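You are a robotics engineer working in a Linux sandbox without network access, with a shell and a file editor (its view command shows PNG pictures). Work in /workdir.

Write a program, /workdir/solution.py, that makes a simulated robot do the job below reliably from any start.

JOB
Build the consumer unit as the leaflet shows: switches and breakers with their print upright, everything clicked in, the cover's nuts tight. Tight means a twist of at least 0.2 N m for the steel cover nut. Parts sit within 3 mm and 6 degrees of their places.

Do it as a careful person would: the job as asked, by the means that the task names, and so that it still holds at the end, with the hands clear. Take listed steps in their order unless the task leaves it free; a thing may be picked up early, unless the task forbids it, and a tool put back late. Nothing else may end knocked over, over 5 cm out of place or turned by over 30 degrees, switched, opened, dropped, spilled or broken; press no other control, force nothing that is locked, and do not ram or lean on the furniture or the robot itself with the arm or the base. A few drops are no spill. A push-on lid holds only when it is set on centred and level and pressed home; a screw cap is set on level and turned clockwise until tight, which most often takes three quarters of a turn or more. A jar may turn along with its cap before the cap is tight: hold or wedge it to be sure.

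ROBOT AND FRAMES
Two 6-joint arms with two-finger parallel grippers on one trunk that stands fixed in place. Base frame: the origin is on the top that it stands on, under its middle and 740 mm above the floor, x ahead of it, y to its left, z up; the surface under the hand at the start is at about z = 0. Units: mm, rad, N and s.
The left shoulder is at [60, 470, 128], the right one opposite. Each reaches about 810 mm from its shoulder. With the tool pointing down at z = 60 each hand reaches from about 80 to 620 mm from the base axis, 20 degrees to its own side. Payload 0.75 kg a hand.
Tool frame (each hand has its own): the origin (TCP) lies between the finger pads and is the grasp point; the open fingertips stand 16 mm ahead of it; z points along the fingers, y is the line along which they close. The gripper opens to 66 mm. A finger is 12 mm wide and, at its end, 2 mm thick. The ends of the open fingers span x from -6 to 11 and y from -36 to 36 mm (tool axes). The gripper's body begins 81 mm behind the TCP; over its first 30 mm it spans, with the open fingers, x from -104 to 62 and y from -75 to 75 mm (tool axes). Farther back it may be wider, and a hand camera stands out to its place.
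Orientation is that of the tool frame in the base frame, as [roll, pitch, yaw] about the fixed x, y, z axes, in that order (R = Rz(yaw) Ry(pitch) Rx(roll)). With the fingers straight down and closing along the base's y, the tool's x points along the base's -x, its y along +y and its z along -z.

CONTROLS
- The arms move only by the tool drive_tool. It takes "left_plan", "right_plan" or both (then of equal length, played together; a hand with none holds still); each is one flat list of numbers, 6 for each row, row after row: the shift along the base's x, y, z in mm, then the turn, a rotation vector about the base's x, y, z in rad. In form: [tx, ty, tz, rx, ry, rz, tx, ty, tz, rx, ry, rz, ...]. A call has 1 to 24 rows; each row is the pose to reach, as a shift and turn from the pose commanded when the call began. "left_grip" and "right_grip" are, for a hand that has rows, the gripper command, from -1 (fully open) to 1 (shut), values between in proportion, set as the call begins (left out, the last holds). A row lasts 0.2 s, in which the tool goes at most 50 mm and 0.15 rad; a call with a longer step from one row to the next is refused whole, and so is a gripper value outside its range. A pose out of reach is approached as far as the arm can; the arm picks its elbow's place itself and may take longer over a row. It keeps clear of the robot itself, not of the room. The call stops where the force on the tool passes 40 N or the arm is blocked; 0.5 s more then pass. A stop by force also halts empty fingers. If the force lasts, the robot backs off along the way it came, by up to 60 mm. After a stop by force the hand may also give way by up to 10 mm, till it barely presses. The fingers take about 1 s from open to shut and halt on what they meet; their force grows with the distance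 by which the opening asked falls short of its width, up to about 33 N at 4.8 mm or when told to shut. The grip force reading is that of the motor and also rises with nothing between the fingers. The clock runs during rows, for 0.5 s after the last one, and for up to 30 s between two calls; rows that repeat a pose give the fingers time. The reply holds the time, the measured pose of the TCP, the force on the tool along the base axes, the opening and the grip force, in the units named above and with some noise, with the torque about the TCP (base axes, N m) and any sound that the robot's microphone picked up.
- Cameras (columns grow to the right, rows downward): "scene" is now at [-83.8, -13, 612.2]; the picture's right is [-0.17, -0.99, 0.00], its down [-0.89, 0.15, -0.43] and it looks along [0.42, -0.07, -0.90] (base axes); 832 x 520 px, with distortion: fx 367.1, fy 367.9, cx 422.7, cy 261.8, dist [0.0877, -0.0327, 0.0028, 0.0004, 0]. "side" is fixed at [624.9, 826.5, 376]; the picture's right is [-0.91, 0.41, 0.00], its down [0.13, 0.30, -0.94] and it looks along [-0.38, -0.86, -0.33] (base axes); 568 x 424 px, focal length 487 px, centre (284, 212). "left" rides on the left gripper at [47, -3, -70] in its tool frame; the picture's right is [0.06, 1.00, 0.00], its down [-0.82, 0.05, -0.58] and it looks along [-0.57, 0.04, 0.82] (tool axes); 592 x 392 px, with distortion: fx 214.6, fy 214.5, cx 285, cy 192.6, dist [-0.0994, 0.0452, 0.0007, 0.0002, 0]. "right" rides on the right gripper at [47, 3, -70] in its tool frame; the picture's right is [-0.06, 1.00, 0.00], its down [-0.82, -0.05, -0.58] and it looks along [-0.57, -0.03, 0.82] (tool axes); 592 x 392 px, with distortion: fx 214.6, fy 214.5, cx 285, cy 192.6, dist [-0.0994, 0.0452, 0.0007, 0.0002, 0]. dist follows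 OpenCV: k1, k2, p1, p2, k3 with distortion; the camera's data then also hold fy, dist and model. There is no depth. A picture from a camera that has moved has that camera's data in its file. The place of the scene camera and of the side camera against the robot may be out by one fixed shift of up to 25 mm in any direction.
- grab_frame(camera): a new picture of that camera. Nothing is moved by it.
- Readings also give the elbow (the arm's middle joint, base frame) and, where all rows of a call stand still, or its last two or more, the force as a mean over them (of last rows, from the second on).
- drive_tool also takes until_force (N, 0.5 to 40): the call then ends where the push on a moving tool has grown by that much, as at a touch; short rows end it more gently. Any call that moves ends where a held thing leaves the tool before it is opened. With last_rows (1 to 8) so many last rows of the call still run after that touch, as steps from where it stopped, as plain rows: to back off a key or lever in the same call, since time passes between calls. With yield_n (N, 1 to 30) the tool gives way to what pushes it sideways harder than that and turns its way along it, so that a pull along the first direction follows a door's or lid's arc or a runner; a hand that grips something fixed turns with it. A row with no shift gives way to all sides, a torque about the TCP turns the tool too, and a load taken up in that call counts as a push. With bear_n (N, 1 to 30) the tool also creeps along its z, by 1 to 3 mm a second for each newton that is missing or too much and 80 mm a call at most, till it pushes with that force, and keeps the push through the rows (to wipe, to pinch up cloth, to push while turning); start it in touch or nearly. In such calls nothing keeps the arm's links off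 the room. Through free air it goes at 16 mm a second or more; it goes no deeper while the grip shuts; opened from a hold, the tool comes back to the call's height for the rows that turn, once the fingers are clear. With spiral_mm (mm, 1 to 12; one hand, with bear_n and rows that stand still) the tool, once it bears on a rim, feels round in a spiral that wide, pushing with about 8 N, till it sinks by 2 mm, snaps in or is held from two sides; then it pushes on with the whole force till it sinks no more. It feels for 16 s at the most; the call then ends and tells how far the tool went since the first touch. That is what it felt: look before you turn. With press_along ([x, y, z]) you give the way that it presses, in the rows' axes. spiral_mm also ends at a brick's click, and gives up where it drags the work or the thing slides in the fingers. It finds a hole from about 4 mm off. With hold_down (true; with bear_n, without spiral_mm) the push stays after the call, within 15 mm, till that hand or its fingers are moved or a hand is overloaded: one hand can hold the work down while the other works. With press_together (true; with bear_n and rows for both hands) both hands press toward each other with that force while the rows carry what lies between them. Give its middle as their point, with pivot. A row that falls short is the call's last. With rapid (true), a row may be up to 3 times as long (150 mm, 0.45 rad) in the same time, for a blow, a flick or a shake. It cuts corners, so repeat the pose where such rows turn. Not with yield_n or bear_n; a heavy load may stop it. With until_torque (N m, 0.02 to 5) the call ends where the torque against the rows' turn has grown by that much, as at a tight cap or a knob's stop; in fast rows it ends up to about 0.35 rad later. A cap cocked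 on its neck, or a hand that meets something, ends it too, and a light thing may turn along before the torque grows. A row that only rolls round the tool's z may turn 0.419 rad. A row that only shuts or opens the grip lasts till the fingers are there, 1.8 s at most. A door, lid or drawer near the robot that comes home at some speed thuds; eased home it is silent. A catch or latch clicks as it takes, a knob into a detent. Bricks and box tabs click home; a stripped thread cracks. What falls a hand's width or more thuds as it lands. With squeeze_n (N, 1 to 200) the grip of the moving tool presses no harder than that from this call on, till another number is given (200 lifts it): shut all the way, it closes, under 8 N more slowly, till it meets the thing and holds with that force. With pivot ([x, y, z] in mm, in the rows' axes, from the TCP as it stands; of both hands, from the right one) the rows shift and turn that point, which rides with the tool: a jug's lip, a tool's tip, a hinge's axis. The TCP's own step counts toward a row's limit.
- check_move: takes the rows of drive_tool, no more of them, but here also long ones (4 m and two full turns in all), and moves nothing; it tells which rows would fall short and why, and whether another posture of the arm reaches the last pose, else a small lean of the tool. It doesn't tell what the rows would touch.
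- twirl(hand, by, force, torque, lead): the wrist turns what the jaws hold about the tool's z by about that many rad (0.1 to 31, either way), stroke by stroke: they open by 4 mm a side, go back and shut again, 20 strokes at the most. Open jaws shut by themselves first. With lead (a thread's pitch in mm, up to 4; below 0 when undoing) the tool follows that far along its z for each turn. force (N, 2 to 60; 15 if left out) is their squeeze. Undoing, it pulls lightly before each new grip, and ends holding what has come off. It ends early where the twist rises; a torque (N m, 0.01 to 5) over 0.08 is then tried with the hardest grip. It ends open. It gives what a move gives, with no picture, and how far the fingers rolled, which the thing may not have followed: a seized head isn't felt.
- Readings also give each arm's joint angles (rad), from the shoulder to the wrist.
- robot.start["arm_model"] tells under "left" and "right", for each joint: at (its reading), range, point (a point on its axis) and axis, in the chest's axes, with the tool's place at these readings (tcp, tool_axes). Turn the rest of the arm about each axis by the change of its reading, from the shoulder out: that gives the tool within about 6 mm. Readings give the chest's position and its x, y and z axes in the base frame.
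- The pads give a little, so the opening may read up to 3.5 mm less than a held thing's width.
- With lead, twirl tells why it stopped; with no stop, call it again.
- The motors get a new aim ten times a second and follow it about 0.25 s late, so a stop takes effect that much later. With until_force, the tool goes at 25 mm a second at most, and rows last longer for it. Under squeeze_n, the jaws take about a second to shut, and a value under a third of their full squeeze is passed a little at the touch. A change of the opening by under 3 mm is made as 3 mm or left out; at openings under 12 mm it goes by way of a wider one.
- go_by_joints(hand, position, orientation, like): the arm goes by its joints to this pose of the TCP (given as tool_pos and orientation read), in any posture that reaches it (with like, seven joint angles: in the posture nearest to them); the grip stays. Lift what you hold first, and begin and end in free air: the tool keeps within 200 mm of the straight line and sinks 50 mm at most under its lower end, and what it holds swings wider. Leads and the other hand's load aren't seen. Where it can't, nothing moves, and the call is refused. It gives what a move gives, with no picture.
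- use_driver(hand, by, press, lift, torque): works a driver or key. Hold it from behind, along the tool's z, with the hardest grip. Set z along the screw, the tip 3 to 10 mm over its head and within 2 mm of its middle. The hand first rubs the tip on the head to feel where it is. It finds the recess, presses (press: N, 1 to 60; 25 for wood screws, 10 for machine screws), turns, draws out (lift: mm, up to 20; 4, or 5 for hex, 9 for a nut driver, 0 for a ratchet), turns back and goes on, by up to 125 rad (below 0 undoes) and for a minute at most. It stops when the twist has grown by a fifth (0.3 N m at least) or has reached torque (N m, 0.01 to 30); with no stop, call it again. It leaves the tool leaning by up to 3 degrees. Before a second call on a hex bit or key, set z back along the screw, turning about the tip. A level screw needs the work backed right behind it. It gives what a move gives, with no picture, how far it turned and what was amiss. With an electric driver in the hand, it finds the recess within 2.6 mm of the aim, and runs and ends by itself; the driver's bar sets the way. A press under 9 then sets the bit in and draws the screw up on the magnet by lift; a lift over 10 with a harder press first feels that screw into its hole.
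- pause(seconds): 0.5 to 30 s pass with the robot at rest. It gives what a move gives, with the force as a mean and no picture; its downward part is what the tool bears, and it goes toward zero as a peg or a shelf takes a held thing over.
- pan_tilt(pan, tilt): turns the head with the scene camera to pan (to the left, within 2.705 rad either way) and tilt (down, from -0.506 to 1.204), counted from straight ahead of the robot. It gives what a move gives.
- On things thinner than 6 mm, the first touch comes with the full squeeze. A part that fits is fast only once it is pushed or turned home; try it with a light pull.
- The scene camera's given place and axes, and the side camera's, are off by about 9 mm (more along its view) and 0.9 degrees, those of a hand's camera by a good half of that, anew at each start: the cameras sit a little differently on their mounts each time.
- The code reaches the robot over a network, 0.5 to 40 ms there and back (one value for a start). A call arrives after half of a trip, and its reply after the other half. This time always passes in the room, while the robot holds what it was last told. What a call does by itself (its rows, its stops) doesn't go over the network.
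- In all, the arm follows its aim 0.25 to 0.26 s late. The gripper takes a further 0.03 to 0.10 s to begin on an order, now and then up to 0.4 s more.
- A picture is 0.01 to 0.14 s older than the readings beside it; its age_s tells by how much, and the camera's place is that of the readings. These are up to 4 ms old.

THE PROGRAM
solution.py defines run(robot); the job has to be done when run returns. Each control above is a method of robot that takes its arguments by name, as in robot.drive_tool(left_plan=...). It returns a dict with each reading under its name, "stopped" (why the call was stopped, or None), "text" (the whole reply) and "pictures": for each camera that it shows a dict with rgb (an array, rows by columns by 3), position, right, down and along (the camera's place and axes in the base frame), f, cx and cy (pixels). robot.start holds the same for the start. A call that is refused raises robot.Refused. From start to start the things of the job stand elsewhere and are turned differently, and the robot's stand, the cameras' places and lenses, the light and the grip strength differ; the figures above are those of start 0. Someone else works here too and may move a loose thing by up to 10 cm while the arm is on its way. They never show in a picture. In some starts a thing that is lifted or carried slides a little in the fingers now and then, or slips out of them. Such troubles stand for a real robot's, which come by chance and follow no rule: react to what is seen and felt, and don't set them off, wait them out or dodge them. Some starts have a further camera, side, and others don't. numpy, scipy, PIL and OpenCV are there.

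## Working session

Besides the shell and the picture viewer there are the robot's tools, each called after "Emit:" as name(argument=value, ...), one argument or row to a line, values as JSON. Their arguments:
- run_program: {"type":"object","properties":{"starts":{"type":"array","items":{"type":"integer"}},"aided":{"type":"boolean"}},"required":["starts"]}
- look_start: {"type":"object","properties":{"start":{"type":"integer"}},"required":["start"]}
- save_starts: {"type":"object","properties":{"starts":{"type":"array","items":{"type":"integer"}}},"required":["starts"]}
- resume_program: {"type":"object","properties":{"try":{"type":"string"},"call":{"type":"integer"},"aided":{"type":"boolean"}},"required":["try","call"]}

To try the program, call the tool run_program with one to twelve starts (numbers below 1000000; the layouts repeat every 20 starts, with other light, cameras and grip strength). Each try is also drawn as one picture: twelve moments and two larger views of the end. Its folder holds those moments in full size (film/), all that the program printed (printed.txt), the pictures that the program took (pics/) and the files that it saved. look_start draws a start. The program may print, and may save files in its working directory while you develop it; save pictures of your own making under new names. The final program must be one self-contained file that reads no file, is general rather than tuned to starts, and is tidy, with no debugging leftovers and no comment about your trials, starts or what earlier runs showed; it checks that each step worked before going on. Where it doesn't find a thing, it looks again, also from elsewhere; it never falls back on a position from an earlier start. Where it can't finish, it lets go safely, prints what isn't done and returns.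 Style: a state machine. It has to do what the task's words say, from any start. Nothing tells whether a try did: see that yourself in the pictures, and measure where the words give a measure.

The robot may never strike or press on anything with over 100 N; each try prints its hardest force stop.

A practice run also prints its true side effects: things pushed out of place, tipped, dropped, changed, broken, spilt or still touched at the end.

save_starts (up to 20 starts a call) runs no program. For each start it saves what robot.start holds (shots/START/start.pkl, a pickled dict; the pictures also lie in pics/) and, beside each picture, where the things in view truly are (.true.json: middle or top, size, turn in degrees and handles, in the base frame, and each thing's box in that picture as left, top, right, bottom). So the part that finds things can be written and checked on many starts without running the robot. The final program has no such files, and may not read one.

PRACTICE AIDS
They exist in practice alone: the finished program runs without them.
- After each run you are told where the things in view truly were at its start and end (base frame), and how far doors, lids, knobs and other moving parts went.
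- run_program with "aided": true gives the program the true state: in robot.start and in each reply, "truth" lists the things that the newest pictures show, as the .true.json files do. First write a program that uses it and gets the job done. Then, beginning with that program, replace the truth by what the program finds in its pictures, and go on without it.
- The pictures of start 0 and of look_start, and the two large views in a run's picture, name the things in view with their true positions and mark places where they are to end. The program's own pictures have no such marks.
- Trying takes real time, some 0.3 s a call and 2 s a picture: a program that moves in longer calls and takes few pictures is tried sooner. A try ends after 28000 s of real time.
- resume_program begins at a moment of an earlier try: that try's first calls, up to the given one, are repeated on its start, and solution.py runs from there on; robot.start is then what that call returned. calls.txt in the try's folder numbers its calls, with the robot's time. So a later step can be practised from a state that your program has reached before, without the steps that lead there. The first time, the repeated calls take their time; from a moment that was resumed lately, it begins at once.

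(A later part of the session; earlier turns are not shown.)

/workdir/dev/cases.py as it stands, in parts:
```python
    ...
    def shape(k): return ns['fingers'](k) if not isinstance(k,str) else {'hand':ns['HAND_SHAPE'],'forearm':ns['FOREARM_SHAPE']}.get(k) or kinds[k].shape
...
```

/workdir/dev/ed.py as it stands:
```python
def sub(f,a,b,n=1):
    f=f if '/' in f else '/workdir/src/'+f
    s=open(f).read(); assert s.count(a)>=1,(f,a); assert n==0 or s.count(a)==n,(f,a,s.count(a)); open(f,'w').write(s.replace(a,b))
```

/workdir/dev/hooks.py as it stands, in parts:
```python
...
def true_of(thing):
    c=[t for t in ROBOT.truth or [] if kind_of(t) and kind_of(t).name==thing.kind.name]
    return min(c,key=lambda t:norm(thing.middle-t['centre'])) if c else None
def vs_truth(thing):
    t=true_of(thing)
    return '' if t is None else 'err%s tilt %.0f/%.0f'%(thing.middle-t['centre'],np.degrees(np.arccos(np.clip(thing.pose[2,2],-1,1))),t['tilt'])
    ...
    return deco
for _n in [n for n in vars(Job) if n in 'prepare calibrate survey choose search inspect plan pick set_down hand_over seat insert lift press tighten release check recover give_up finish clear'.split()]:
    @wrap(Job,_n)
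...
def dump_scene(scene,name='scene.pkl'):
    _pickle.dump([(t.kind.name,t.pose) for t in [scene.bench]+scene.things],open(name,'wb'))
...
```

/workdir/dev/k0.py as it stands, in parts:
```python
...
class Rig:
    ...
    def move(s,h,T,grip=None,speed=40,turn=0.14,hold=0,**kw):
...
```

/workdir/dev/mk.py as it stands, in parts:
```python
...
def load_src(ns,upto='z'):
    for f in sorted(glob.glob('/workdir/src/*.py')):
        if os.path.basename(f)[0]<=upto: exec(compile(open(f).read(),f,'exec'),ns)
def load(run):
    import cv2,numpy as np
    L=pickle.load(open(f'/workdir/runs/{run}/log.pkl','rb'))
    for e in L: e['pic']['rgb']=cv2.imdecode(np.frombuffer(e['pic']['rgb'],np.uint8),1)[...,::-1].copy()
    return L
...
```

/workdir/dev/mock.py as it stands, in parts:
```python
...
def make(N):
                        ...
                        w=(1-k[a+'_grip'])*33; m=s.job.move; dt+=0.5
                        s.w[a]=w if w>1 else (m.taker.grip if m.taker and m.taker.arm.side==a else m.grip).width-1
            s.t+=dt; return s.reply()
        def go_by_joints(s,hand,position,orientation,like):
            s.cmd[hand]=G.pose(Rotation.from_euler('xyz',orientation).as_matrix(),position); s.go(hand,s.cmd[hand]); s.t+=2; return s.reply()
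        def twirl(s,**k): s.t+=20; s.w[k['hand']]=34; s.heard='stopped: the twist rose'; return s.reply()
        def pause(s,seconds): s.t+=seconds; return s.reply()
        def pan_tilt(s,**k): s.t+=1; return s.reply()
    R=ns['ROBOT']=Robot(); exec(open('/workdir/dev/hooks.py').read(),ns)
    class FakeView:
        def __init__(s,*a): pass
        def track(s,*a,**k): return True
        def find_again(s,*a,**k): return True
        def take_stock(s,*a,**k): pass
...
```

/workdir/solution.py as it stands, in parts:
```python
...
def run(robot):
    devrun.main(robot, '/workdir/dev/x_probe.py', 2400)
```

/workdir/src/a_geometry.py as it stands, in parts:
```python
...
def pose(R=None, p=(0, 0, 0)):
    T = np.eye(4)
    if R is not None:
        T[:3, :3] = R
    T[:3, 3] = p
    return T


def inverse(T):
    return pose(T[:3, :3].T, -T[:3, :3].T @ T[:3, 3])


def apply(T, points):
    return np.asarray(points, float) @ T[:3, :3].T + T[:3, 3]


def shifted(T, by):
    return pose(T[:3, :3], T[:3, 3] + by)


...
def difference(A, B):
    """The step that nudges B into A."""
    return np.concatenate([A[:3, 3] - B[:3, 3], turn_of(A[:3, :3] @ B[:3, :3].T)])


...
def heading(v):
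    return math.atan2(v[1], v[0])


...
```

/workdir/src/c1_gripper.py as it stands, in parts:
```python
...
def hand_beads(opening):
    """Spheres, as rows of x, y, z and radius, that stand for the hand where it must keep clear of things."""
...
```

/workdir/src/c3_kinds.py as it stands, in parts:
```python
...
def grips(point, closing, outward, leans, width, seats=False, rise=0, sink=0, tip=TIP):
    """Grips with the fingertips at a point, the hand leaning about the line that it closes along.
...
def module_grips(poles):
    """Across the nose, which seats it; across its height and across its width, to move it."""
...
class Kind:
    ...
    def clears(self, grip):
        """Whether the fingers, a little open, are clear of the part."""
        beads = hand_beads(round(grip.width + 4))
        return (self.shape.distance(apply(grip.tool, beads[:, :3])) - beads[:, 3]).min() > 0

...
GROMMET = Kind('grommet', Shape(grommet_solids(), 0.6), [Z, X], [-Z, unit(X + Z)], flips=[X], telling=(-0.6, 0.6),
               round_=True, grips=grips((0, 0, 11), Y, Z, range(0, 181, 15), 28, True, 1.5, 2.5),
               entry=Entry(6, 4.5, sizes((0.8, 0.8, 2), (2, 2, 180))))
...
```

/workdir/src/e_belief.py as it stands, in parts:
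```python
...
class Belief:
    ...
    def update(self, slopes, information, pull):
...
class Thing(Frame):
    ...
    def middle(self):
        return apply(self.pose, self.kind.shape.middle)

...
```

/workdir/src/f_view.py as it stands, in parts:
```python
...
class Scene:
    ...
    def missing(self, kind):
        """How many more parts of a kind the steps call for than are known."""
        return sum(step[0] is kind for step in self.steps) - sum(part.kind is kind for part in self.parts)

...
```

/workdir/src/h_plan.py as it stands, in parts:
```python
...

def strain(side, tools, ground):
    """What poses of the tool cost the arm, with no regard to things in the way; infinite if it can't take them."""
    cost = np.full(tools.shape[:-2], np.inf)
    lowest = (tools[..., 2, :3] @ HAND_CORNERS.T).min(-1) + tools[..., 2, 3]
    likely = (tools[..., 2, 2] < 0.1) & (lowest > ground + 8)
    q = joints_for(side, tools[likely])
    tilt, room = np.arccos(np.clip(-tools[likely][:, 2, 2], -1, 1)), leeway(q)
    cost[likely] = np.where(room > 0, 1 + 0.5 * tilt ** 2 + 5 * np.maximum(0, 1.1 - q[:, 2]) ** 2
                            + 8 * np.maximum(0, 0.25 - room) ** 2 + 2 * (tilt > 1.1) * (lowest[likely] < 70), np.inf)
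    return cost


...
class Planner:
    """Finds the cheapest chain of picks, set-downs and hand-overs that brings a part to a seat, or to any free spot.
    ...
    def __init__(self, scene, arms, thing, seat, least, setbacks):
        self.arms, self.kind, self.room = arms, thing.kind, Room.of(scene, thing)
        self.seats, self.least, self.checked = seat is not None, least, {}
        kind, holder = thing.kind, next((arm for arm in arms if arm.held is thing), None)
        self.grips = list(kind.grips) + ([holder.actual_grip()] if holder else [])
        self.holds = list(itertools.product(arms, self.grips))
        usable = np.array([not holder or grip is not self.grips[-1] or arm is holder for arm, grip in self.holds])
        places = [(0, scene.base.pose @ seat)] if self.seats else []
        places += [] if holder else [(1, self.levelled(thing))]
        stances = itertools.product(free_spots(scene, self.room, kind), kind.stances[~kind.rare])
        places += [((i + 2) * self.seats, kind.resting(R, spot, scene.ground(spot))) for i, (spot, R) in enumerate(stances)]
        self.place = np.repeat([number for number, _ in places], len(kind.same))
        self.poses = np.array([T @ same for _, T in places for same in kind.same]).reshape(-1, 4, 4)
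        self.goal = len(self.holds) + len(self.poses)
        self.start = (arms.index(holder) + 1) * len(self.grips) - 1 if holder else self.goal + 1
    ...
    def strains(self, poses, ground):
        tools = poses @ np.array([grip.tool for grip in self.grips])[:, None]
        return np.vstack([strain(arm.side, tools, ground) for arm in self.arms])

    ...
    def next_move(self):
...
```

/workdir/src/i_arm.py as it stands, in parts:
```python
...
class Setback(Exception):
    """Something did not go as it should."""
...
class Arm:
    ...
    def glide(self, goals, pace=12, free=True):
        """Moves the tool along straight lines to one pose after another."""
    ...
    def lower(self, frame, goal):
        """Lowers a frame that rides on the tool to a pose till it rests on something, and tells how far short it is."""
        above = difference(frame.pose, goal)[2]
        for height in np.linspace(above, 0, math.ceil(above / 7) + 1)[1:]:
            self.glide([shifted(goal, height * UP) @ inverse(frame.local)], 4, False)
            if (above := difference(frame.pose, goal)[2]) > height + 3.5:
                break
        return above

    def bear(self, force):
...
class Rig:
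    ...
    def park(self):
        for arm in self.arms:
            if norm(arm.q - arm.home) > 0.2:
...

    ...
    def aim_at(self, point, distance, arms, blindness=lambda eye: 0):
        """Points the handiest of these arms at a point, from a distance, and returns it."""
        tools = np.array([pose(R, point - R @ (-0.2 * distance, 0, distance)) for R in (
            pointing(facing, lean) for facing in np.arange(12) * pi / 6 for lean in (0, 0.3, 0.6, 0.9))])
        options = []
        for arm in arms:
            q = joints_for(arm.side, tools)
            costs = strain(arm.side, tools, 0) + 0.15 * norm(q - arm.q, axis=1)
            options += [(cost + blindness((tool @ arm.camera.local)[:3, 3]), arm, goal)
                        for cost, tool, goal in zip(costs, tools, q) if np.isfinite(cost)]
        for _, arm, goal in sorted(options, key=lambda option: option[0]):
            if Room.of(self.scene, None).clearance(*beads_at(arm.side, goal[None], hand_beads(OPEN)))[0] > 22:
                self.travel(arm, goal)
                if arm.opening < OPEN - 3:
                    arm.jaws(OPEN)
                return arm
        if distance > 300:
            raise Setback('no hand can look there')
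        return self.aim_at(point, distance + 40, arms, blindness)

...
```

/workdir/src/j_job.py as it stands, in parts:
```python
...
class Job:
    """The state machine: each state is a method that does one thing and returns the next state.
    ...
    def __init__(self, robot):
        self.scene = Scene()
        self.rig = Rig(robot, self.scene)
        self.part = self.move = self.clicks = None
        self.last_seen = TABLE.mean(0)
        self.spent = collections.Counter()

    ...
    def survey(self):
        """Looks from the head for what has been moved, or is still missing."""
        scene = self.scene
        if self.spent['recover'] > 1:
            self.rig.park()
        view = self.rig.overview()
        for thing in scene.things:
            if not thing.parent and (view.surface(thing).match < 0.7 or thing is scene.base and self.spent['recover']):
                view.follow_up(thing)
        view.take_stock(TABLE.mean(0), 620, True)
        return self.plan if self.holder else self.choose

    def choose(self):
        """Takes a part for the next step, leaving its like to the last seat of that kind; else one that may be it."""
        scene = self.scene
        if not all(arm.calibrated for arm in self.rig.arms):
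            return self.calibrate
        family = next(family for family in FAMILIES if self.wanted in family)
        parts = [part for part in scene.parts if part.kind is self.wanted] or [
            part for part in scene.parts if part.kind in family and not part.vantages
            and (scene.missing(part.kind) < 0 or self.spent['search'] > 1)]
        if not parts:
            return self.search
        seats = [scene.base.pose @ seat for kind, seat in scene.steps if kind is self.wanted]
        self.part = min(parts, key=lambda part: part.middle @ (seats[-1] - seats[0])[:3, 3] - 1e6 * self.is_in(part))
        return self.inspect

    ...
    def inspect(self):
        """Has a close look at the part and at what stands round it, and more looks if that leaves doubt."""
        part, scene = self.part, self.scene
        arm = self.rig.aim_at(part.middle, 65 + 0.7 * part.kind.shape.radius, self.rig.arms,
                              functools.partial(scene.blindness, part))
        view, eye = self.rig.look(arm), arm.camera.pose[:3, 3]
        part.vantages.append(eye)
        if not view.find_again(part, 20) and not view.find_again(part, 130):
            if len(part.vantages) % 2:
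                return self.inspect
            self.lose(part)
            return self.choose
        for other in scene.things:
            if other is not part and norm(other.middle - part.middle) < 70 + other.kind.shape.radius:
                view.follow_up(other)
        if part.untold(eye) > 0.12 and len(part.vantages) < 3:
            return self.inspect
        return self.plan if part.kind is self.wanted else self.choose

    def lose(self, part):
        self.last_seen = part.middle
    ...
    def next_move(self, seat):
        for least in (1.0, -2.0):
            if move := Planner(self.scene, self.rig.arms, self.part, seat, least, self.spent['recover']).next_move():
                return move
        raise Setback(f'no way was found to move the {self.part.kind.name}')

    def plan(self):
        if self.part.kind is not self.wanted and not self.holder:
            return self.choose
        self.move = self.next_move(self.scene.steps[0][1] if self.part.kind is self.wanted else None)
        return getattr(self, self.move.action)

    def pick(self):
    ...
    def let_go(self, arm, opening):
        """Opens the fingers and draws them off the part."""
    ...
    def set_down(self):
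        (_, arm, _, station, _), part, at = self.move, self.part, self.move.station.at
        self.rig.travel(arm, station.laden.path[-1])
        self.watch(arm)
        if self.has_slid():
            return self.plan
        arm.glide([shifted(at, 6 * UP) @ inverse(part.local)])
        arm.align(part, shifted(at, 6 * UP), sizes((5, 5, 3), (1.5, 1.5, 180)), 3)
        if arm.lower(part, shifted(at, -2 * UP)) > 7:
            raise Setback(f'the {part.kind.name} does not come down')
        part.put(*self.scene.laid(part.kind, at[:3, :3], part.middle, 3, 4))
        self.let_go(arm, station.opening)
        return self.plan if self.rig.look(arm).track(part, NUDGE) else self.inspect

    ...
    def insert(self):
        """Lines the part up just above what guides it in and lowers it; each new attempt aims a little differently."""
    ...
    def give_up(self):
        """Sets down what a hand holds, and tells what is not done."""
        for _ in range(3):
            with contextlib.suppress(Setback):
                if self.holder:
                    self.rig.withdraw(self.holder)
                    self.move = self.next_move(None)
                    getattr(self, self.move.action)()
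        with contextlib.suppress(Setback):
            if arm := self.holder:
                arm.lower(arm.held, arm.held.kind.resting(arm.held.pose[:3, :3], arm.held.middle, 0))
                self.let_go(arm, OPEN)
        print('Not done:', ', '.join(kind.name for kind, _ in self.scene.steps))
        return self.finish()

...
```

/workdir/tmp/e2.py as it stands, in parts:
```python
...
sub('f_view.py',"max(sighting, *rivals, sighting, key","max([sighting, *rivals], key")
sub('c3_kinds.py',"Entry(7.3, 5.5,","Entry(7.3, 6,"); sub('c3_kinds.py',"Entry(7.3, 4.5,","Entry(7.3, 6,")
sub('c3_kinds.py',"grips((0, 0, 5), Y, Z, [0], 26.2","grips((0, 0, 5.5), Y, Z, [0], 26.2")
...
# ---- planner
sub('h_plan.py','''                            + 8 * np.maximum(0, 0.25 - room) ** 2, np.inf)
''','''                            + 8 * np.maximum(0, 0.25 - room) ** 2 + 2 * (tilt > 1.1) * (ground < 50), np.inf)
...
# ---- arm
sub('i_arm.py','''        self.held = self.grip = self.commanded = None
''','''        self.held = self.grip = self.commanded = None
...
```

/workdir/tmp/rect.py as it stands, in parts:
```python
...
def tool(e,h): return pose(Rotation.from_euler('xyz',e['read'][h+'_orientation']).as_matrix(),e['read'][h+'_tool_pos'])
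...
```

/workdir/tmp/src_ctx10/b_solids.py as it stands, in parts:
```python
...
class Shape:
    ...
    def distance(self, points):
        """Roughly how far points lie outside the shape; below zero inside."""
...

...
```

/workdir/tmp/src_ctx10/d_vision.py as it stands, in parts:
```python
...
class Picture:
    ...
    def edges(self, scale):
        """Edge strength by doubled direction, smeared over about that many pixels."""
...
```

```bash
    r=old(self,to,**k)
    if to>-2: print('   roll %.2f -> %.2f twist %.2f'%(to,self.linkage.q[5],self.twist),'pos',self.tool.pose[:3,3],'f',self.force,'w',self.opening)
    return r
@wrap(Job,'is_in')
def _(old,self,part):
    r=old(self,part)
    if part.parent and norm(self.off_seat(part)[:3])<40: print('   is_in',r,fs(self.off_seat(part)),in_base(part))
    return r
@wrap(Scene,'build_in')
def _(old,self,part):
    print('   BUILT',part.kind.name,fs(difference(part.local,min(self.steps[0][1]@part.kind.same,key=lambda T:norm(T-part.local)))),in_base(part)); return old(self,part)
@wrap(View,'best_way_round')
def _(old,self,s,thing):
    r=old(self,s,thing)
    if r is not s: print('   flipped %s m%.2f %.0f -> %s m%.2f %.0f'%(s.kind.name,s.fit.match,s.merit,r.kind.name,r.fit.match,r.merit))
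    return r
@wrap(View,'find_again')
def _(old,self,thing,radius):
    r=old(self,thing,radius)
    if not r: print('   NOT FOUND again #%d'%ROBOT.n,thing.kind.name,radius,thing.middle,vs_truth(thing))
    return r
''')
M='/workdir/dev/mock.py'
s=open(M).read()
a,b=s.index("    class FakeView:"),s.index("if __name__")
s=s[:a]+'''    class FakeView:
        def __init__(s,*a): pass
        def track(s,*a,**k): return True
        def find_again(s,*a,**k): return True
        def take_stock(s,*a,**k): pass
        def follow_up(s,*a,**k): pass
        def surface(s,*a): return type('S',(),{'match':1})
        def sight(s,*a,**k): return type('S',(),{'good':False})
        def best_way_round(s,a,b): return a
    def look(self,*a,**k): R.pics+=1; return FakeView()
    G.Rig.look=G.Rig.overview=look
    def fakebear(self,f): R.t+=1.1; self.rig.clicks+=self.held.kind.entry.clicks
    G.Arm.bear=fakebear
    def tighten(self): R.t+=60; return self.release
    G.Job.tighten=tighten
    job=R.job=G.Job(R); kinds={k.name:k for f in G.FAMILIES+((G.BENCH,G.BASE),) for k in f}; sc=job.scene
    for name,T in pickle.load(open(f'/workdir/tmp/scene{N}.pkl','rb')):
        th=G.Thing(sc.belief,kinds[name],T,G.spread((.01,.01,5),.01) if kinds[name].entry else G.spread(.01,.01))
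        if name in('bench','base'): setattr(sc,name,th)
        elif G.on_table(th.middle): sc.parts.append(th); sc.settle(th)
    def prepare():
        for a in job.rig.arms: a.jump(a.home); a.calibrated=True
        return job.choose
    job.prepare=prepare
    def skip():
        print('SKIP',job.wanted.name); sc.steps.pop(0); job.spent.clear(); job.clicks=None
        for a in job.rig.arms:
            if a.held: sc.parts.remove(a.held); a.held=None; R.w[a.side]=66; a.jump(a.home)
        return job.choose if sc.steps else None
    job.search=job.recover=skip
    return ns,G,job,R
'''+s[b:]
a,b=s.index("        def skip():\n            print('SKIP',job.steps"),s.index("        with contextlib.redirect")
s=s[:a]+s[b:]
s=s.replace("a+'_force':[0,0,0],","a+'_force':[0,0,0],a+'_ft_torque':[0,0,0],").replace("np.linalg.norm(d[3:])<=.15,d","np.linalg.norm(d[3:])<=(.15 if np.linalg.norm(d[:3])>1e-6 else .419),d")
open(M,'w').write(s)
E
export OMP_NUM_THREADS=1 OPENBLAS_NUM_THREADS=1; (timeout 500 python3 dev/mock.py 0 1 2 3 6 > tmp/m1.txt 2>&1 &) ; timeout 500 python3 dev/mock.py 8 10 12 15 17 19; cat tmp/m1.txt
```

```text
8 t1092 calls 452 pics 239 cpu 46  | grom pL45 pL45 <Setback: no way was found to move the grommet> <SKIP grommet>  | grom pL15 dL15 pL45 SL45  | busb pR2 SR0  | eart pL14 hL46 SR15  | neut pR15 hR46 SL15  | main pL45 dL45 pL0 SL0  | trip pL15 SL15  | yell pL0 dL1 pR15 SR15  | yell pL0 dL0 pR15 SR15  | blue pL0 dL0 pR15 SR15  | blue pL1 dL0 pR15 SR15  | gree pL0 dL0 pR0 SR0  | gree pL0 dL0 pR0 SR0  | blan pR0 SR0  | cove pR0 SR0  | nut pR15 dR15 pL0 SL0  | nut pR0 SR0 
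10 t858 calls 368 pics 204 cpu 41  | grom pL26 SL29  | grom pL15 SL15  | busb pL3 SL0  | eart pL6 hL42 SR15  | neut pR22 hR38 SL0  | main pL0 dL0 <Setback: the main switch does not come down> <SKIP main switch>  | trip pL0 dL0 pL45 dL45 pL0 SL0  | yell pL1 SL0  | yell pL15 SL15  | blue pL16 SL15  | blue pL15 SL15  | gree pL1 dL0 pR15 SR15  | gree pL0 dL0 pR15 SR15  | blan pR15 SR15  | cove pR14 SR16  | nut pR8 dR0 pL0 SL0 <SKIP nut> 
12 t720 calls 322 pics 183 cpu 35  | grom pL15 SL15  | grom pR0 SR0  | busb pL8 SL1  | eart pL0 hL33 dR30 pL15 SL15  | neut pR38 hR50 SL0  | main SL0 <Setback: no way was found to move the main switch> <SKIP main switch>  | trip pL44 dL44 pL0 SL0  | yell pL0 SL0  | yell pL0 SL0  | blue pL16 SL15  | blue pL16 SL15  | gree pL15 SL15  | gree pL1 dL0 pR15 SR15  | blan pL45 dL45 pR15 SR15  | cove pR31 SR30 <SKIP nut> <SKIP nut> 
15 t1125 calls 461 pics 240 cpu 34  | grom pL45 dL45 pR45 SR44  | grom pR0 SR0  | busb pR0 SR0  | eart pL14 hL46 SR0  | neut pL3 hL54 SR15  | main pL0 dL0 pR45 dR45 pR15 SR15  | trip pL29 dL60 pR15 SR15  | yell pL0 dL0 pR15 SR15 <SKIP yellow breaker>  | blue pL0 dL0 pR0 SR0  | blue pL0 dL0 pR15 SR15  | gree pL1 dL0 pR15 SR15  | gree pL0 dL0 pR15 SR15  | blan pR36 dR59 pR15 SR16  | cove pR1 SR0  | nut pL0 SL0  | nut pR0 SR0 
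17 t897 calls 400 pics 216 cpu 31  | grom pL0 SL0  | grom pL30 SL30  | busb pR0 SR0  | eart pL33 hL74 SR15  | neut pR17 hR46 SL15  | main pL37 dL45 pL0 SL0  | trip pL0 dL0 pR45 SR45  | yell pL15 SL15  | yell pL14 SL15  | blue pL1 dL0 pR15 SR15  | blue pL0 dL1 pR15 SR15  | gree pL1 dL0 pR15 SR16  | gree pL0 dL0 pR15 SR15  | blan pR1 dR0 pR30 dR60 pR0 SR0  | cove pR15 SR15 <SKIP nut> <SKIP nut> 
19 t1208 calls 495 pics 259 cpu 46  | grom pL0 SL0  | grom pR15 SR15  | busb pR15 SR15  | eart pL12 hL46 SR0  | neut pL14 hL51 SR30  | main pL44 dL45 pR15 SR16  | trip pL11 dL0 pL45 dL45 pR15 SR15  | yell pL1 dL0 pR15 SR15  | yell pL0 dL0 pR15 SR15  | blue pL0 dL0 pR15 SR15  | blue pL1 dL1 pR15 SR15  | gree pL0 dL0 pR15 SR15  | gree pL0 dL0 pR15 SR15  | blan pR0 dR0 pR30 dR59 pR0 SR0  | cove pR0 SR1  | nut pR15 dR15 pL0 SL0  | nut pR18 SR0 
0 t951 calls 378 pics 201 cpu 38  | grom pL45 SL45  | grom  | grom  | grom pL15 dL15 pR0 SR0 <SKIP busbar>  | eart pL14 hL43 SR0  | neut pL14 hL46 SR15  | main pL0 SL0  | trip pL30 dL59 pR15 SR16  | yell pL15 SL15  | yell pL15 SL15  | blue pL15 dL15 pR0 SR0  | blue pR45 dR46 pR15 SR15  | gree pL60 dL59 pR0 SR0 <SKIP green breaker>  | blan pR30 dR60 pR0 SR0 <SKIP cover>  | nut pL0 SL0  | nut pL1 dL0 pR0 SR0 
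1 t1045 calls 451 pics 237 cpu 38  | grom pL0 SL0  | grom  | grom  | grom pL30 dL30 pR0 SR0 <SKIP busbar>  | eart pL36 hL43 SR0  | neut pL3 hL42 SR15  | main pL45 dL45 pR15 SR15  | trip pL10 dL0 pL30 dL60 pR15 SR15  | yell pL0 dL0 pR15 SR15  | yell pL0 dL0 pR15 SR15  | blue pL1 dL0 pR0 SR0  | blue pL0 dL0 pR15 SR15  | gree pL0 dL0 pR0 SR0  | gree pL0 dL1 pR15 SR15  | blan pR0 SR0  | cove pR0 SR0  | nut pR3 dR0 pL0 SL0 <SKIP nut> 
2 t821 calls 382 pics 205 cpu 32  | grom pL45 dL45 pL45 dL45 pL0 SL0 <SKIP grommet>  | busb pR3 SR0  | eart pL19 hL54 SR16  | neut pL15 hL42 SR30  | main pL22 dL60 pL15 SL15  | main  | main  | main <SKIP trip switch>  | yell pL0 dL0 pR15 SR15  | yell pL0 dL0 pR15 SR15  | blue pL0 dL0 pR15 SR15  | blue pL0 dL0 pR15 SR15  | gree pL0 dL0 pR15 SR15  | gree pL0 dL0 pR15 SR15  | blan pR0 SR0  | cove pR1 SR0 <SKIP nut> <SKIP nut> 
3 t978 calls 422 pics 227 cpu 32  | grom pL1 SL1  | grom pL1 dL0 pR0 SR0  | busb pR0 SR0  | eart pL15 hL43 SR0  | neut pL11 hL56 SR30  | trip  | trip <SKIP main switch>  | trip pL19 dL59 pR15 SR15  | yell pL0 dL0 pR15 SR15  | yell pL1 dL0 pR15 SR15  | blue pL1 dL0 pR15 SR15  | blue pL0 dL1 pR15 SR15  | gree pL1 dL0 pR15 SR15  | gree pL1 dL1 pR15 SR15  | blan pR30 dR60 pR0 SR0  | cove pR0 SR0  | nut pL0 SL0 <SKIP nut> 
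6 t993 calls 455 pics 238 cpu 32  | grom  | grom  | grom pL0 SL0  | grom pL3 dL0 pR0 SR0  | busb pR1 SR0  | eart pL8 hL43 SR0  | neut pL13 hL43 SR15  | main pR35 dR60 pR15 SR15  | trip pL33 dL44 pR15 SR16  | yell pL1 dL1 pR15 SR15  | yell pL0 dL0 pR15 SR15  | blue pL1 dL0 pR0 SR0  | blue pL0 dL0 pR15 SR15  | gree pL1 dL0 pR0 SR0  | gree pL0 dL0 pR15 SR15  | blan pR0 dR0 pR30 dR60 pR15 SR15  | cove pR0 SR1  | grom <SKIP nut> <SKIP nut> 
```

```bash
cd /workdir; export OMP_NUM_THREADS=1 OPENBLAS_NUM_THREADS=1; grep -n -B14 "Setback" tmp/mock10.txt | cut -c1-200 | head -30; grep -n -B16 "Setback" tmp/mock8.txt | cut -c1-200 | head -30; cat > tmp/why.py <<'E'
import sys; sys.path.insert(0,'/workdir/dev')
from mock import *
for N in map(int,sys.argv[1:]):
    ns,G,job,R=make(N); P=G.Planner; old=P.next_move; out=sys.stdout
    def nm(self):
        m=old(self)
        if m is None:
            th=job.part; w=lambda *a: print(*a,file=out)
            w(N,th.kind.name,'held' if th.parent else 'loose',th.middle,'z',th.pose[:3,2].round(2)*100,'x',th.pose[:3,0]*100,'checked',len(self.checked))
            w('   near',[(t.kind.name,(t.middle-th.middle).round().tolist()) for t in job.scene.things if t is not th and t.kind.name!='bench' and np.linalg.norm(t.middle-th.middle)<60+t.kind.shape.radius])
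            H=len(self.holds); g=self.graph.tocoo(); import collections
            c=collections.Counter((int(min(self.place[b-H],2)) if b>=H else 'h',bool(v<500)) for a,b,v in zip(g.row,g.col,g.data) if a<H and (a==self.start or not th.parent)); w('   edges(place,ok)',dict(c))
            if th.parent: w('   grip',self.grips[-1])
            for (a,b),st in list(self.checked.items()):
                if b>=H and (th.parent or self.place[b-H]==1):
                    s=st[a]; w('     ',self.holds[a][0].side,'z',s.tool[:3,2],'w',self.holds[a][1].width,'cost %.1f tight %.1f %.1f'%(s.cost,s.empty.tightest,s.laden.tightest)) if rng.random()<8/len(self.checked) else 0
            raise KeyboardInterrupt
        return m
    P.next_move=nm; rng=np.random.default_rng(0)
    with contextlib.redirect_stdout(io.StringIO()),contextlib.suppress(KeyboardInterrupt): job.run()
E
timeout 300 python3 tmp/why.py 8 12
```

```text
112-== survey  #111 t246 
113-== choose  #111 t246 
114-== inspect  #111 t246 main switch
115-== plan  #113 t252 main switch
116-   -> pick left grip z [-1.0  0.0 -0.0] w 44.8 tilt 0 at [595.5 487.2  42.4] tight 17.6 q [  2.0  41.0  62.0  -0.0  76.0 133.0]
117-== pick  #113 t252 main switch
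118-   align [-0.3 -0.5 0.6|0.2 -0.1 -0.0] -> [-0.3 -0.5 0.6|0.2 -0.1 -0.0] 0 nudges
119-   align [0.1 -0.1 -3.3|0.1 -0.0 -0.0] -> [0.3 0.1 -0.0|-0.2 0.2 -0.0] 1 nudges
120-   shut 43.8
121-== plan  #120 t264 main switch
122-   -> set_down left grip z [-1.0  0.0  0.0] w 44.8 tilt 0 at [174.8 -40.8  33.7] tight 17.7 q [-77.0  39.0  68.0   0.0  73.0 139.0]
123-== set_down  #120 t264 main switch
124-   align [0.6 -0.6 0.9|0.1 -0.1 -0.2] -> [0.6 -0.6 0.9|0.1 -0.1 -0.2] 0 nudges
125-   lower [7.8 0.5 1.8|-0.1 0.5 -0.4] read [0 0 0]
126:Setback: the main switch does not come down
1-== choose  #2 t4 
2-== inspect  #2 t4 grommet
3-== plan  #3 t8 grommet
4-   -> pick left grip z [-0.7  0.0  0.7] w 28 tilt 45 at [573.6 366.8  29.7] tight 4.0 q [  3.0  33.0  93.0 -58.0  51.0 106.0]
5-== pick  #3 t8 grommet
6-   align [-0.4 0.8 0.7|-0.2 -0.0 0.1] -> [-0.4 0.8 0.7|-0.2 -0.0 0.1] 0 nudges
7-   align [0.8 -0.5 -2.0|0.2 0.0 -0.1] -> [-0.5 -0.7 0.1|-0.1 0.2 -0.1] 1 nudges
8-   shut 27
9-== plan  #10 t20 grommet
10-   -> pick left grip z [-0.7  0.0  0.7] w 28 tilt 45 at [573.6 366.8  29.7] tight 4.0 q [  3.0  33.0  93.0 -58.0  51.0 106.0]
11:Setback: no way was found to move the grommet
8 grommet held [576.4 358.1 107.6] z [   1.0   -1.0 -100.0] x [-41.4  91.0  -0.8] checked 0
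   near []
   edges(place,ok) {}
   grip Grip(tool=array([[ 0.7,  0.0, -0.7,  8.2],
       [ 0.0,  1.0,  0.0,  0.0],
       [ 0.7, -0.0,  0.7,  0.3],
       [ 0.0,  0.0,  0.0,  1.0]]), width=28, seating=inf)
12 main switch loose [475.6 355.4  26.8] z [-36.0 -93.0  -1.0] x [ -0.3  -0.5 100.0] checked 10
   near [('yellow breaker', [-107.0, -3.0, 19.0]), ('green breaker', [18.0, -49.0, 19.0])]
   edges(place,ok) {(2, True): 5760, (0, True): 13, (1, False): 10}
      left z [ 0.3  0.7 -0.7] w 44.8 cost inf tight -9.8 -9.8
      left z [ 0.2  0.5 -0.9] w 44.8 cost inf tight -10.8 -10.8
      left z [ 0.3  0.7 -0.7] w 44.8 cost inf tight -24.7 -24.7
      left z [ 0.2  0.5 -0.9] w 44.8 cost inf tight -15.2 -15.2
      left z [ 0.1  0.2 -1.0] w 44.8 cost inf tight -10.3 -10.3
      left z [ 0.0  0.0 -1.0] w 44.8 cost inf tight -9.3 -9.3
      left z [ 0.1  0.2 -1.0] w 44.8 cost inf tight -9.5 -9.5
```

```bash
cd /workdir; export OMP_NUM_THREADS=1 OPENBLAS_NUM_THREADS=1; python3 - <<'E'
import sys,time,pickle; sys.path.insert(0,'/workdir/dev')
import mk; ns={}; mk.load_src(ns); globals().update(ns)
np.set_printoptions(precision=2,suppress=True)
T=[T for n,T in pickle.load(open('tmp/scene12.pkl','rb')) if n=='main switch'][0]
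for g in module_grips(2):
    if g.width==44: 
        b=hand_beads(48); print(MAIN_SWITCH.clears(g),(MAIN_SWITCH.shape.distance(apply(g.tool,b[:,:3]))-b[:,3]).min().round(1),g.tool[:3,2],g.tool[:3,1],apply(g.tool,TIP),strain('left',(T@g.tool)[None],9))
E
```

```text
False -8.1 [ 0.87 -0.5   0.  ] [-0. -0. -1.] [  0. -33.  22.] [inf]
False -5.9 [ 0.87 -0.5   0.  ] [0. 0. 1.] [  0. -33.  22.] [inf]
False -0.5 [1. 0. 0.] [-0. -0. -1.] [  0. -33.  22.] [inf]
True 2.0 [1. 0. 0.] [0. 0. 1.] [  0. -33.  22.] [inf]
True 2.0 [0.87 0.5  0.  ] [-0. -0. -1.] [  0. -33.  22.] [inf]
True 2.0 [0.87 0.5  0.  ] [0. 0. 1.] [  0. -33.  22.] [inf]
True 2.0 [ 0.87 -0.5   0.  ] [-0. -0. -1.] [ 0. 33. 22.] [inf]
True 2.0 [ 0.87 -0.5   0.  ] [0. 0. 1.] [ 0. 33. 22.] [inf]
True 2.0 [1. 0. 0.] [-0. -0. -1.] [ 0. 33. 22.] [inf]
False -0.5 [1. 0. 0.] [0. 0. 1.] [ 0. 33. 22.] [inf]
False -5.9 [0.87 0.5  0.  ] [-0. -0. -1.] [ 0. 33. 22.] [inf]
False -8.1 [0.87 0.5  0.  ] [0. 0. 1.] [ 0. 33. 22.] [inf]
True 2.0 [-0.87  0.5   0.  ] [-0. -0. -1.] [  0. -33.  22.] [1.73]
True 2.0 [-0.87  0.5   0.  ] [0. 0. 1.] [  0. -33.  22.] [inf]
True 2.0 [-1.  0.  0.] [-0. -0. -1.] [  0. -33.  22.] [1.]
False -0.5 [-1.  0.  0.] [0. 0. 1.] [  0. -33.  22.] [inf]
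False -5.9 [-0.87 -0.5   0.  ] [-0. -0. -1.] [  0. -33.  22.] [1.4]
False -8.1 [-0.87 -0.5   0.  ] [0. 0. 1.] [  0. -33.  22.] [1.44]
False -8.1 [-0.87  0.5   0.  ] [-0. -0. -1.] [ 0. 33. 22.] [1.14]
False -5.9 [-0.87  0.5   0.  ] [0. 0. 1.] [ 0. 33. 22.] [inf]
False -0.5 [-1.  0.  0.] [-0. -0. -1.] [ 0. 33. 22.] [1.]
True 2.0 [-1.  0.  0.] [0. 0. 1.] [ 0. 33. 22.] [inf]
True 2.0 [-0.87 -0.5   0.  ] [-0. -0. -1.] [ 0. 33. 22.] [inf]
True 2.0 [-0.87 -0.5   0.  ] [0. 0. 1.] [ 0. 33. 22.] [inf]
```

```bash
cd /workdir; export OMP_NUM_THREADS=1 OPENBLAS_NUM_THREADS=1; cat > tmp/e3.py <<'E'
import sys; sys.path.insert(0,'/workdir/dev')
from ed import sub
sub('i_arm.py','''            self.glide([shifted(goal, height * UP) @ inverse(frame.local)], 4, False)
            if (above := difference(frame.pose, goal)[2]) > height + 3.5:
                break
        return above
''','''            for _ in range(2):
                self.glide([shifted(goal, height * UP) @ inverse(frame.local)], 4, False)
                if (above := difference(frame.pose, goal)[2]) < height + 4:
                    break
            else:
                break
        return above
''')
sub('h_plan.py','''        return np.vstack([strain(arm.side, tools, ground) for arm in self.arms])''','''        return np.vstack([strain(arm.side, tools, ground + self.spare[:, None]) for arm in self.arms])''')
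sub('h_plan.py','''        self.holds = list(itertools.product(arms, self.grips))
''','''        self.spare = np.array([9] * len(kind.grips) + [3] * bool(holder))
        self.holds = list(itertools.product(arms, self.grips))
''')
sub('h_plan.py','''def strain(side, tools, ground):
    """What poses of the tool cost the arm, with no regard to things in the way; infinite if it can't take them."""''','''def strain(side, tools, floor):
    """What poses of the tool cost the arm, with no regard to things in the way; infinite if it can't take them."""''')
sub('h_plan.py','(lowest > ground + 8)','(lowest > floor)')
sub('i_arm.py','strain(arm.side, tools, 0)','strain(arm.side, tools, MAT_TOP)')
sub('j_job.py','''        for least in (1.0, -2.0):
            if move := Planner(self.scene, self.rig.arms, self.part, seat, least, self.spent['recover']).next_move():
                return move
        raise Setback(f'no way was found to move the {self.part.kind.name}')

    def plan(self):
        if self.part.kind is not self.wanted and not self.holder:
            return self.choose
        self.move = self.next_move(self.scene.steps[0][1] if self.part.kind is self.wanted else None)
        return getattr(self, self.move.action)
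''','''        for least in (1.0, -1.5):
            if move := Planner(self.scene, self.rig.arms, self.part, seat, least, self.spent['recover']).next_move():
                return move
        return None

    def plan(self):
        """Finds the next move toward the seat; for a wrong part in the hand, or one in the way, toward a free spot."""
        part = self.part
        if part.kind is not self.wanted and not self.holder and part is not self.in_the_way:
            return self.choose
        self.move = self.next_move(self.scene.steps[0][1] if part.kind is self.wanted else None)
        if self.move:
            return getattr(self, self.move.action)
        if self.holder or part is self.in_the_way:
            raise Setback(f'no way was found to move the {part.kind.name}')
        return self.make_room

    def make_room(self):
        """Turns to one of the nearest neighbours of a part that can't be gripped."""
        beads = apply(self.part.pose, self.part.kind.beads)
        gaps = {other: other.kind.shape.distance(apply(inverse(other.pose), beads)).min()
                for other in self.scene.parts if other is not self.part}
        near = sorted((other for other in gaps if gaps[other] < 50), key=gaps.get)
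        if not near or self.spent['make_room'] % 3 == 1:
            raise Setback(f'no way was found to move the {self.part.kind.name}')
        self.part = self.in_the_way = near[self.spent['make_room'] // 3 % len(near)]
        return self.inspect
''')
sub('j_job.py',"return self.plan if part.kind is self.wanted else self.choose\n\n    def lose","return self.plan\n\n    def lose")
sub('j_job.py',"self.part = self.move = self.clicks = None","self.part = self.in_the_way = self.move = self.clicks = None")
sub('j_job.py','''        self.let_go(arm, station.opening)
        return self.plan if''','''        self.in_the_way = None
        self.let_go(arm, station.opening)
        return self.plan if''')
sub('j_job.py','''                    self.move = self.next_move(None)
                    getattr(self, self.move.action)()
''','''                    self.move = self.next_move(None)
                    if self.move:
                        getattr(self, self.move.action)()
''')
sub('j_job.py','''        family = next(family for family in FAMILIES if self.wanted in family)
''','''        self.in_the_way, family = None, next(family for family in FAMILIES if self.wanted in family)
''')
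sub('/workdir/dev/hooks.py',"give_up finish clear","give_up finish make_room")
E
python3 tmp/e3.py
cat > dev/x_stock.py <<'E'
"""inspect every part, compare with the truth, dump the scene"""
def experiment(robot):
    job=Job(robot); scene=job.scene; state=job.prepare
    for _ in range(6):
        if scene.base and all(a.calibrated for a in job.rig.arms): break
        state=state()
    print('MISSING',[(k.name,scene.missing(k)) for f in FAMILIES for k in f if scene.missing(k)])
    for part in sorted(scene.parts,key=lambda p:-p.middle[1]):
        job.part=part; state=job.inspect
        for _ in range(4):
            try: state=state()
            except Setback as e: print('Setback',e); break
            if state.__name__!='inspect': break
    job.rig.park(); job.survey()
    print('MISSING',[(k.name,scene.missing(k)) for f in FAMILIES for k in f if scene.missing(k)])
    for part in scene.parts:
        t=true_of(part); print('FINAL',part.kind.name,part.middle,vs_truth(part),'yaw %.0f/%s'%(np.degrees(heading(part.pose[:3,0])),t and t['yaw']),len(part.vantages))
    dump_scene(scene,'/workdir/tmp/scene%d.pkl'%(START%20))
E
sed -i 's/x_probe.py/x_stock.py/' solution.py; mkdir -p tmp/old_scenes; cp tmp/scene*.pkl tmp/old_scenes/; timeout 300 python3 dev/mock.py 8 12
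```

```text
8 t1018 calls 415 pics 218 cpu 39  | grom <Setback: no way was found to move the grommet> <SKIP grommet>  | grom <Setback: no way was found to move the grommet> <SKIP grommet>  | busb pR2 SR0  | eart pL14 hL46 SR16  | neut pR15 hR46 SL15  | main pL45 dL44 pL0 SL0  | trip pL15 SL15  | yell pL0 dL0 pR15 SR15  | yell pL0 dL0 pR15 SR15  | blue pL0 dL0 pR15 SR15  | blue pL1 dL0 pR15 SR15  | gree pL0 dL0 pR0 SR0  | gree pL0 dL0 pR0 SR0  | blan pR0 SR0  | cove pR0 SR0  | nut pR15 dR15 pL0 SL0  | nut pR0 SR0 
12 t720 calls 322 pics 183 cpu 37  | grom pL15 SL15  | grom pR0 SR0  | busb pL8 SL1  | eart pL0 hL33 dR30 pL15 SL15  | neut pR38 hR50 SL0  | main <Setback: no way was found to move the main switch> <SKIP main switch>  | trip pL44 dL44 pL0 SL0  | yell pL0 SL0  | yell pL0 SL0  | blue pL16 SL15  | blue pL16 SL15  | gree pL15 SL15  | gree pL1 dL0 pR15 SR15  | blan pL45 dL45 pR15 SR15  | cove pR31 SR30 <SKIP nut> <SKIP nut> 
```

```bash
cd /workdir; export OMP_NUM_THREADS=1 OPENBLAS_NUM_THREADS=1; python3 - <<'E'
import sys; sys.path.insert(0,'/workdir/dev')
from ed import sub
sub('c3_kinds.py',"grips=grips((0, 0, 11), Y, Z, range(0, 181, 15), 28, True, 1.5, 2.5)","grips=grips((0, 0, 11), Y, Z, range(0, 181, 10), 28, True, 1.5, 2.5)")
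E
timeout 300 python3 dev/mock.py 8 | cut -c1-200
```

```text
8 t1194 calls 496 pics 260 cpu 53  | grom pL50 dL41 pL50 dL40 pL0 SL0  | grom pL10 dL10 pL50 dL40 pR0 SR0  | busb pR2 SR0  | eart pL14 hL46 SR16  | neut pR15 hR46 SL15  | main pL45 dL44 pL0 SL0  | tri
```

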